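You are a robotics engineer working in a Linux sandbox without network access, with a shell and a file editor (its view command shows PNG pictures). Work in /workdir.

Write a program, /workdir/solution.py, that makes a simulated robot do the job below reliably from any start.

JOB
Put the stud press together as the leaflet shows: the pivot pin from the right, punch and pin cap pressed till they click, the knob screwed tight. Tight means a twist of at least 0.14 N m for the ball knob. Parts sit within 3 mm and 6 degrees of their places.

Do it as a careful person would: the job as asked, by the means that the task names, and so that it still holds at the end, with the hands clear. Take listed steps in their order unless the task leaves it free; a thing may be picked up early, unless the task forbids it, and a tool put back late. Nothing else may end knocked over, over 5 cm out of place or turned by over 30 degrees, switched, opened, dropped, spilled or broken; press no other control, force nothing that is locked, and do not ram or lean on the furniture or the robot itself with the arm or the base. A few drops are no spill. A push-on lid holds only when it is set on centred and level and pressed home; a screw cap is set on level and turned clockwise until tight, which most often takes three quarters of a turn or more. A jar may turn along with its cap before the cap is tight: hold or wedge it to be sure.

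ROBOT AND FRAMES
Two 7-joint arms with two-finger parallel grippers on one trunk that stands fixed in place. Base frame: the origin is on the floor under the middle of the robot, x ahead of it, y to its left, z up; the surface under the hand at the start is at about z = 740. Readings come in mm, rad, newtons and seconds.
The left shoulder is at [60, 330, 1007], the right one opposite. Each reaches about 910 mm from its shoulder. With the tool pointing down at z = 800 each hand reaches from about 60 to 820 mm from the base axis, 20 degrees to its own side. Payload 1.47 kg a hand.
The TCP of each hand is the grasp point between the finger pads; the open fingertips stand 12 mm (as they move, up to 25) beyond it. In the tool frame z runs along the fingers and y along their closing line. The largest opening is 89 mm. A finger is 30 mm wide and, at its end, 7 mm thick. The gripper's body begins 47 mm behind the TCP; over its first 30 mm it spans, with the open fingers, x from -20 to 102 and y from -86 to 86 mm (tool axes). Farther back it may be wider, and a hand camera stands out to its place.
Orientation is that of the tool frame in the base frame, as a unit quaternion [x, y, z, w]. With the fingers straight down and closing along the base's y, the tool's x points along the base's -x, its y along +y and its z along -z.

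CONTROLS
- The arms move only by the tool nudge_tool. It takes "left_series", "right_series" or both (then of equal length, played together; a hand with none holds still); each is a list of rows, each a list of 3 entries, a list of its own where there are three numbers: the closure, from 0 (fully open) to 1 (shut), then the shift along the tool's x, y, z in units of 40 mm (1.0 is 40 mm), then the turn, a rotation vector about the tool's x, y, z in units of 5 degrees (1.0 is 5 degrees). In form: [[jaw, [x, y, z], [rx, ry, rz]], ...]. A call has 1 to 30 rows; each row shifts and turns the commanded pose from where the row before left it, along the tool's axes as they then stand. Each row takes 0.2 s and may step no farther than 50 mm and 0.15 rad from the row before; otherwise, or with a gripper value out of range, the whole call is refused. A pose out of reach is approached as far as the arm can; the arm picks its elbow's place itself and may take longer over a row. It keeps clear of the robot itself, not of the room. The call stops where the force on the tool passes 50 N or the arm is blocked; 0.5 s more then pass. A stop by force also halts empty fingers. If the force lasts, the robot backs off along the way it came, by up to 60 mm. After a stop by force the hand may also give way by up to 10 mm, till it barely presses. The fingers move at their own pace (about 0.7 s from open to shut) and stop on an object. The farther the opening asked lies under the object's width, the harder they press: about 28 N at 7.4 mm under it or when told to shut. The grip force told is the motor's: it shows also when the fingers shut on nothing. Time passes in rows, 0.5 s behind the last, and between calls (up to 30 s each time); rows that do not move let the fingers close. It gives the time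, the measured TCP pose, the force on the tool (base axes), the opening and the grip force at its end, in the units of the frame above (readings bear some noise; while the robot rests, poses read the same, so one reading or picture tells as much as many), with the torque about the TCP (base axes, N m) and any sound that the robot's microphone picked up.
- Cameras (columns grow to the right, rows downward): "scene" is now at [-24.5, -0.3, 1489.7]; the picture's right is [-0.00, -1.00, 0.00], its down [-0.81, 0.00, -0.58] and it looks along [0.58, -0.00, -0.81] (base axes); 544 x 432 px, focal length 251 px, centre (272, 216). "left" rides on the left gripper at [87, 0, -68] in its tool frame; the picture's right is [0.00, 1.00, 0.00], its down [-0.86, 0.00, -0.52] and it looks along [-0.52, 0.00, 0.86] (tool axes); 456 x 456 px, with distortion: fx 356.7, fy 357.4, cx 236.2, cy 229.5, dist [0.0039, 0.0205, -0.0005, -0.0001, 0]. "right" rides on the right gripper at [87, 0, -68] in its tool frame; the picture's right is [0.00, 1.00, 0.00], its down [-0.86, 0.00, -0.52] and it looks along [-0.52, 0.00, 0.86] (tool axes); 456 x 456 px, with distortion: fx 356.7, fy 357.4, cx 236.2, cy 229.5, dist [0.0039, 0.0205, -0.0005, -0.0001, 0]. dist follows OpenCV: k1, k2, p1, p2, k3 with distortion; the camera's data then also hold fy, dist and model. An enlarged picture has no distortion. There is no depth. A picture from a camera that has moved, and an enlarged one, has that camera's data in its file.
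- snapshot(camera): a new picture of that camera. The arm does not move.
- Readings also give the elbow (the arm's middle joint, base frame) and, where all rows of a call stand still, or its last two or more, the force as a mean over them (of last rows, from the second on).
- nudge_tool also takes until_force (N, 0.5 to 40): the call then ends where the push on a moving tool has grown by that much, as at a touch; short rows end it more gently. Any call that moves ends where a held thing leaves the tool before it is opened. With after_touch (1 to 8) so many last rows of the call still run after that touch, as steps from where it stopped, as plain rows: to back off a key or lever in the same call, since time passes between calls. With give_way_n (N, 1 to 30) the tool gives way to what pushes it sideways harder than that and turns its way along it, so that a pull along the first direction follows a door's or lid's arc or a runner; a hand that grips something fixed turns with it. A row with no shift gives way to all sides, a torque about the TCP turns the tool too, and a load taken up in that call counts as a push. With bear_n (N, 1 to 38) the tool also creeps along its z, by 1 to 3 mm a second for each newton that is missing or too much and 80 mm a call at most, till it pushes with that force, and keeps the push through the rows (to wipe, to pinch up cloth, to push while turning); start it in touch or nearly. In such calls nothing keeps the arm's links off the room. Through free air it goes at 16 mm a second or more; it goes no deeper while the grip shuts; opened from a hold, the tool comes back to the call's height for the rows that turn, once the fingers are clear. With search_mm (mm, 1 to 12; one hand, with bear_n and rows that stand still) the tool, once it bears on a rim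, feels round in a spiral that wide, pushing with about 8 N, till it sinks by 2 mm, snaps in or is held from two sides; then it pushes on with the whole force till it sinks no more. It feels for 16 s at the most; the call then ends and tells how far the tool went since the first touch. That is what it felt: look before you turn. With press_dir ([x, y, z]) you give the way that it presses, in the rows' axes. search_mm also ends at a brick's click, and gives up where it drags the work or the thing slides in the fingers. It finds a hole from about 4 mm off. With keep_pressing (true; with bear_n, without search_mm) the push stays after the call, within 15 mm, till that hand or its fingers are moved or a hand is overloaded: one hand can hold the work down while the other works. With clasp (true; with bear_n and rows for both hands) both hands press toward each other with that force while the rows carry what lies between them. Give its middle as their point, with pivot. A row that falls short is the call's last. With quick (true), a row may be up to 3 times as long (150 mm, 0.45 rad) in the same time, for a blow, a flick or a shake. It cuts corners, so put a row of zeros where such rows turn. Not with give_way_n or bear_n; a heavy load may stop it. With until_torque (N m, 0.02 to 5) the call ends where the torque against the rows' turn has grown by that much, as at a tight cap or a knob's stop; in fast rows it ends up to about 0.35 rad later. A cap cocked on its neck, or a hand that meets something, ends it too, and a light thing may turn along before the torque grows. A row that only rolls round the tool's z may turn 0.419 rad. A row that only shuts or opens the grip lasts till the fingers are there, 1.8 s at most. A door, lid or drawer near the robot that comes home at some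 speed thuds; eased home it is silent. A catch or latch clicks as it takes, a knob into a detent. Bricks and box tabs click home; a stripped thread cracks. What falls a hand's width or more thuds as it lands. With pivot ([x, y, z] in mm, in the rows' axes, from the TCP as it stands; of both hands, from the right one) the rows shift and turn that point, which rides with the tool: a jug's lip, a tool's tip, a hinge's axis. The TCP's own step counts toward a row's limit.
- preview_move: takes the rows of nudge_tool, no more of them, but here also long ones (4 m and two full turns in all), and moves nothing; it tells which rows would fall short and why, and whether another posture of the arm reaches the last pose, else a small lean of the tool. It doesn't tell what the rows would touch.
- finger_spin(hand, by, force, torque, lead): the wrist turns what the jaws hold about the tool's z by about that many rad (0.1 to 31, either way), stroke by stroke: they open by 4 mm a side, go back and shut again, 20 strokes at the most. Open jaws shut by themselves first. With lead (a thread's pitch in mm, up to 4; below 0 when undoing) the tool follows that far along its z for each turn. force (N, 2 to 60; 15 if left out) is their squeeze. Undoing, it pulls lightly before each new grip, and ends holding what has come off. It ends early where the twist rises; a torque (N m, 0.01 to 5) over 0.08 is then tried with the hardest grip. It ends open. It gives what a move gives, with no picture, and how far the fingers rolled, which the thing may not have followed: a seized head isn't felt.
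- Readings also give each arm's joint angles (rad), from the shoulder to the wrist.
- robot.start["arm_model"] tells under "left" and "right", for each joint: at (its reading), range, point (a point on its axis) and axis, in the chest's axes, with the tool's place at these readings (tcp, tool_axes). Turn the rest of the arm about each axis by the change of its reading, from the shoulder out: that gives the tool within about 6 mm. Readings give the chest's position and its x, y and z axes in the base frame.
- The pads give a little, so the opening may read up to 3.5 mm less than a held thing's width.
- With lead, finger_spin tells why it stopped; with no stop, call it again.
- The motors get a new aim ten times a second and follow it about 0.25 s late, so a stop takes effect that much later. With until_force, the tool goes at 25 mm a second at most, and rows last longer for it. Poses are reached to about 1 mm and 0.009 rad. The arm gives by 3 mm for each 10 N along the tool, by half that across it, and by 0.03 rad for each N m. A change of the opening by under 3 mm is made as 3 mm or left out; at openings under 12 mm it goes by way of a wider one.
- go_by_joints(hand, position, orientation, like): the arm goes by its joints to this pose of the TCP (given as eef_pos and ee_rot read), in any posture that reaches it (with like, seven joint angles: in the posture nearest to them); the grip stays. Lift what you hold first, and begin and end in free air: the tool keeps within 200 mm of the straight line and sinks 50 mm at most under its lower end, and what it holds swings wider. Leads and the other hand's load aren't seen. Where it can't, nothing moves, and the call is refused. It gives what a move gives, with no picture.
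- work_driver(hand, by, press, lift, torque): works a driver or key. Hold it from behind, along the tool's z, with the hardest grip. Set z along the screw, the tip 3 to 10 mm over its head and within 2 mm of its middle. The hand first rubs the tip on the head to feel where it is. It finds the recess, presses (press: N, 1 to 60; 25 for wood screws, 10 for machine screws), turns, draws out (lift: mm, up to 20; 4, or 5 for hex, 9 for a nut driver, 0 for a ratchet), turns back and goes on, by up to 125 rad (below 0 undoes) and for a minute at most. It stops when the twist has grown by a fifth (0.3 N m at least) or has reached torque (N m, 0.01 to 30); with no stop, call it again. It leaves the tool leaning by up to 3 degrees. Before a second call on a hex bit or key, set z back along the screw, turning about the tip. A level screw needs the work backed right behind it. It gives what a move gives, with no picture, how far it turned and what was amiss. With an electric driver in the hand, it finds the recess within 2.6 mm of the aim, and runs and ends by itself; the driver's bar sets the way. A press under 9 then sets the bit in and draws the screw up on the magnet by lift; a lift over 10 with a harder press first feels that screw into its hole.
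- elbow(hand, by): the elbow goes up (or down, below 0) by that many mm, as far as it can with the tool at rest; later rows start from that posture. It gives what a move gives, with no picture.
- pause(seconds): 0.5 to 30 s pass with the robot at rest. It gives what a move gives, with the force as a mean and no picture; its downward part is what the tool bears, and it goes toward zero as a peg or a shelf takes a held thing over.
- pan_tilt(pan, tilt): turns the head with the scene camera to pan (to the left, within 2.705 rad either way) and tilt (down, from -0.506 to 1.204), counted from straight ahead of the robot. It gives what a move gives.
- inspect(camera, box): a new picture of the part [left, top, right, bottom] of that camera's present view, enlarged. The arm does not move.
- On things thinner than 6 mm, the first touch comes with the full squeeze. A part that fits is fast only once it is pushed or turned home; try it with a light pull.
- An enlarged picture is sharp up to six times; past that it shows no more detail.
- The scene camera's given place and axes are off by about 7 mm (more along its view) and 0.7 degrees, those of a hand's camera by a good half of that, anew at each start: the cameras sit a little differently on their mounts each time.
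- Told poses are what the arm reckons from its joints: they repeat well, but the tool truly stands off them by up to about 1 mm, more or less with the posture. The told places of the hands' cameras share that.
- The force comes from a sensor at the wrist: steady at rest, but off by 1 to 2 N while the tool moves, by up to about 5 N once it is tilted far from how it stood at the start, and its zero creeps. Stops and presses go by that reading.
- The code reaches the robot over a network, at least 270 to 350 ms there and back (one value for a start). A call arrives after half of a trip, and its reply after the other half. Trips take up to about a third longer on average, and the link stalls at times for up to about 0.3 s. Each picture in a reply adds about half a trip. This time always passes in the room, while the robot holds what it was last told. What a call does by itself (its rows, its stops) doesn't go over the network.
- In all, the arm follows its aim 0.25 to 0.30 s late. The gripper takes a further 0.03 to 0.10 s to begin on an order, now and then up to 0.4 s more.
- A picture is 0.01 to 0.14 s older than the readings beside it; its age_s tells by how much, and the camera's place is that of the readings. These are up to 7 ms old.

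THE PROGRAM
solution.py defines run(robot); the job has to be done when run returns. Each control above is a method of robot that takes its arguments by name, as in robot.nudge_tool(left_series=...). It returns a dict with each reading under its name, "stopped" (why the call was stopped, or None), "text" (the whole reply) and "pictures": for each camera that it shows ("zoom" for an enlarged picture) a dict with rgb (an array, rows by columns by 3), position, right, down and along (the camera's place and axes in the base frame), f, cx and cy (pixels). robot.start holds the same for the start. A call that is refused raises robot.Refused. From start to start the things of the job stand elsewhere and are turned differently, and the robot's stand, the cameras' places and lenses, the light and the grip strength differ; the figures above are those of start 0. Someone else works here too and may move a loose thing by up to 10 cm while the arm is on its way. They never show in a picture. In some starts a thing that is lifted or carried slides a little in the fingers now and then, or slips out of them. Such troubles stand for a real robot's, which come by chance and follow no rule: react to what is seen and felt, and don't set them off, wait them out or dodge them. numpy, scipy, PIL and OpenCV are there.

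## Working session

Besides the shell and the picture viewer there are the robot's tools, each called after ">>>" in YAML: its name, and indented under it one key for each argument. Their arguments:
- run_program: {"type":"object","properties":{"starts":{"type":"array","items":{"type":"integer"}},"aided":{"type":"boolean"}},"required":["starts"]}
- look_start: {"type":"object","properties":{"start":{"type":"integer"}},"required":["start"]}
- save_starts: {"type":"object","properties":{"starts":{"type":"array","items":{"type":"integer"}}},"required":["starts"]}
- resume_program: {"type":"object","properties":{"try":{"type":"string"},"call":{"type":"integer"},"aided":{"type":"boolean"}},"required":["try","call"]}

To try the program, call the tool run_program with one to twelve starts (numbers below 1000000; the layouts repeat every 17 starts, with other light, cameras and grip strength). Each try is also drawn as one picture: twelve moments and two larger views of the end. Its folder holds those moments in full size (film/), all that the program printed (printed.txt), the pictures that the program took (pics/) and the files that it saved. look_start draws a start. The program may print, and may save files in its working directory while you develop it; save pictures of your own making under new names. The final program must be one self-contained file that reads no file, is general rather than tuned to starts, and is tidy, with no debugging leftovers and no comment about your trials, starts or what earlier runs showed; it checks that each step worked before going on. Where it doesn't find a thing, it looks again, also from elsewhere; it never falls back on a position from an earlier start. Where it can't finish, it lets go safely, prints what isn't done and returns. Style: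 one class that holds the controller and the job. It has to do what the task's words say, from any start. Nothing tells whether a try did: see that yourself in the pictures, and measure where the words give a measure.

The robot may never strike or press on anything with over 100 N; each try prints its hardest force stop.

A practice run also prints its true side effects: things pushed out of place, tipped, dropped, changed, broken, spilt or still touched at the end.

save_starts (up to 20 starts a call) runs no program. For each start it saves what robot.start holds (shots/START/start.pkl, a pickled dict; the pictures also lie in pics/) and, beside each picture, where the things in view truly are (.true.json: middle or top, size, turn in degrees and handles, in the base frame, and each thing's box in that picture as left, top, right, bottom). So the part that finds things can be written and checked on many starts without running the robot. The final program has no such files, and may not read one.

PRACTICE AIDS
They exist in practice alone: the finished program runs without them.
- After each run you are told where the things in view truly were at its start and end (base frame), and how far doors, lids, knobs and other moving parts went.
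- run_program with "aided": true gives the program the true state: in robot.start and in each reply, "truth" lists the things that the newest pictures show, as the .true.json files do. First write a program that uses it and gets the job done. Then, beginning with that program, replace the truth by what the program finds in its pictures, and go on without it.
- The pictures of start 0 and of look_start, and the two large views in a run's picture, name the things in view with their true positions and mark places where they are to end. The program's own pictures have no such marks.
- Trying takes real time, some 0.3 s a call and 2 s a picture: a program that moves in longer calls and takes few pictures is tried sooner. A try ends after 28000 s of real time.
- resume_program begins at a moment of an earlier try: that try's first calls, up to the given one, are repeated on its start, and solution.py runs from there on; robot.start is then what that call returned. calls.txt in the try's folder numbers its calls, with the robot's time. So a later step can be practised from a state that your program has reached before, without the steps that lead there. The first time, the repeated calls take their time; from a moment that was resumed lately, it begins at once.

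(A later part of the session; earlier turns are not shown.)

View /tmp/e.png

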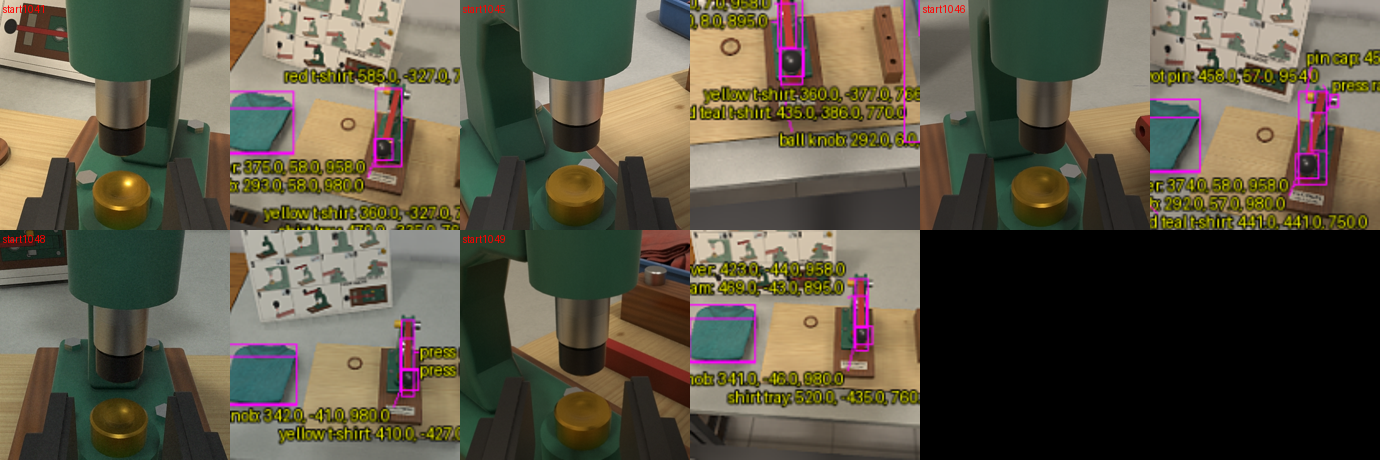

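View /tmp/p.png

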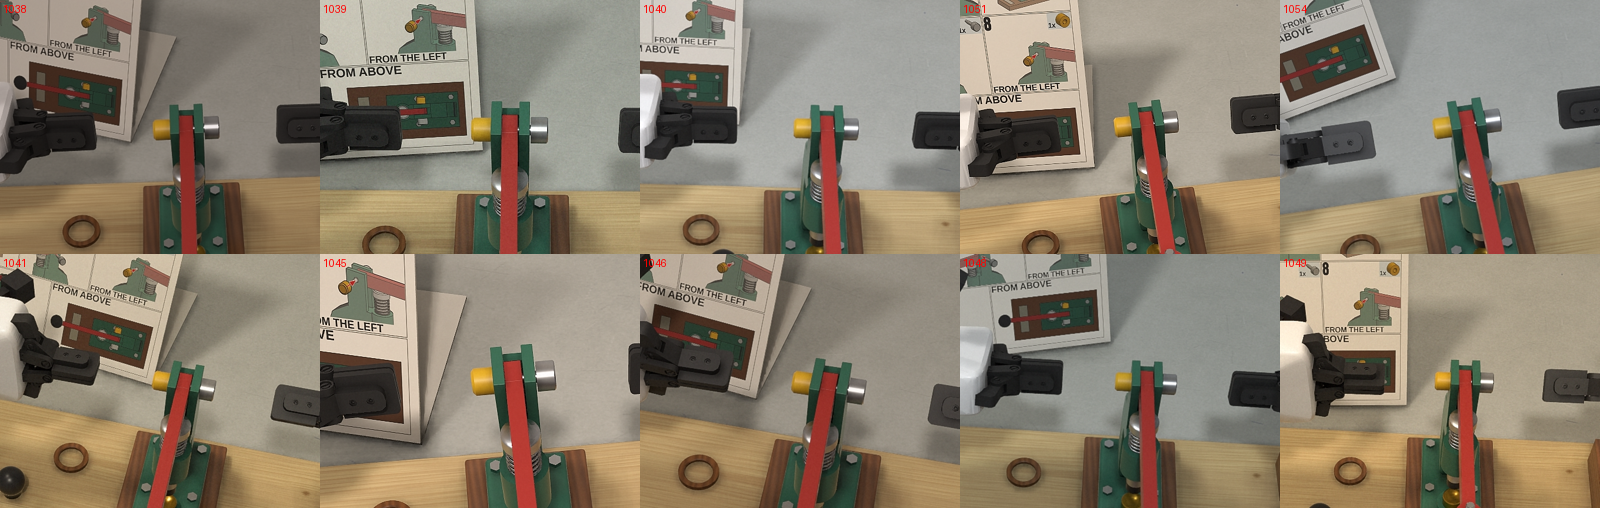

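```bash
cd /workdir && cmp solution.py runs/065_start1049/solution.py && cmp solution.py runs/064_start1038/solution.py && echo same; grep -n "^class \|^import\|^from\|^def run" solution.py; grep -n -i "open(\|truth\|pickle\|debug\|trial\|\.save\|imwrite\|TODO" solution.py; grep -n "print(" solution.py; python3 -m pyflakes solution.py 2>&1 | head; tail -5 solution.py
```

```text
same
10:import collections
11:import itertools
12:from types import SimpleNamespace
14:import cv2
15:import numpy as np
16:from numpy.linalg import inv, norm
17:from scipy.optimize import least_squares
18:from scipy.spatial import ConvexHull
19:from scipy.spatial.transform import Rotation
424:class StudPress:
1886:def run(robot):
1761:        print(f'The knob stands a twist of {twist:.2f} N m.')
1859:                print(f'At the {name}: {trouble}.')
1871:            print(f'While clearing up: {trouble}.')
1883:        print(f"Not fitted: {', '.join(missing)}." if missing else 'The stud press is put together.')
python3.13: No module named pyflakes
        print(f"Not fitted: {', '.join(missing)}." if missing else 'The stud press is put together.')


def run(robot):
    StudPress(robot).run()
```

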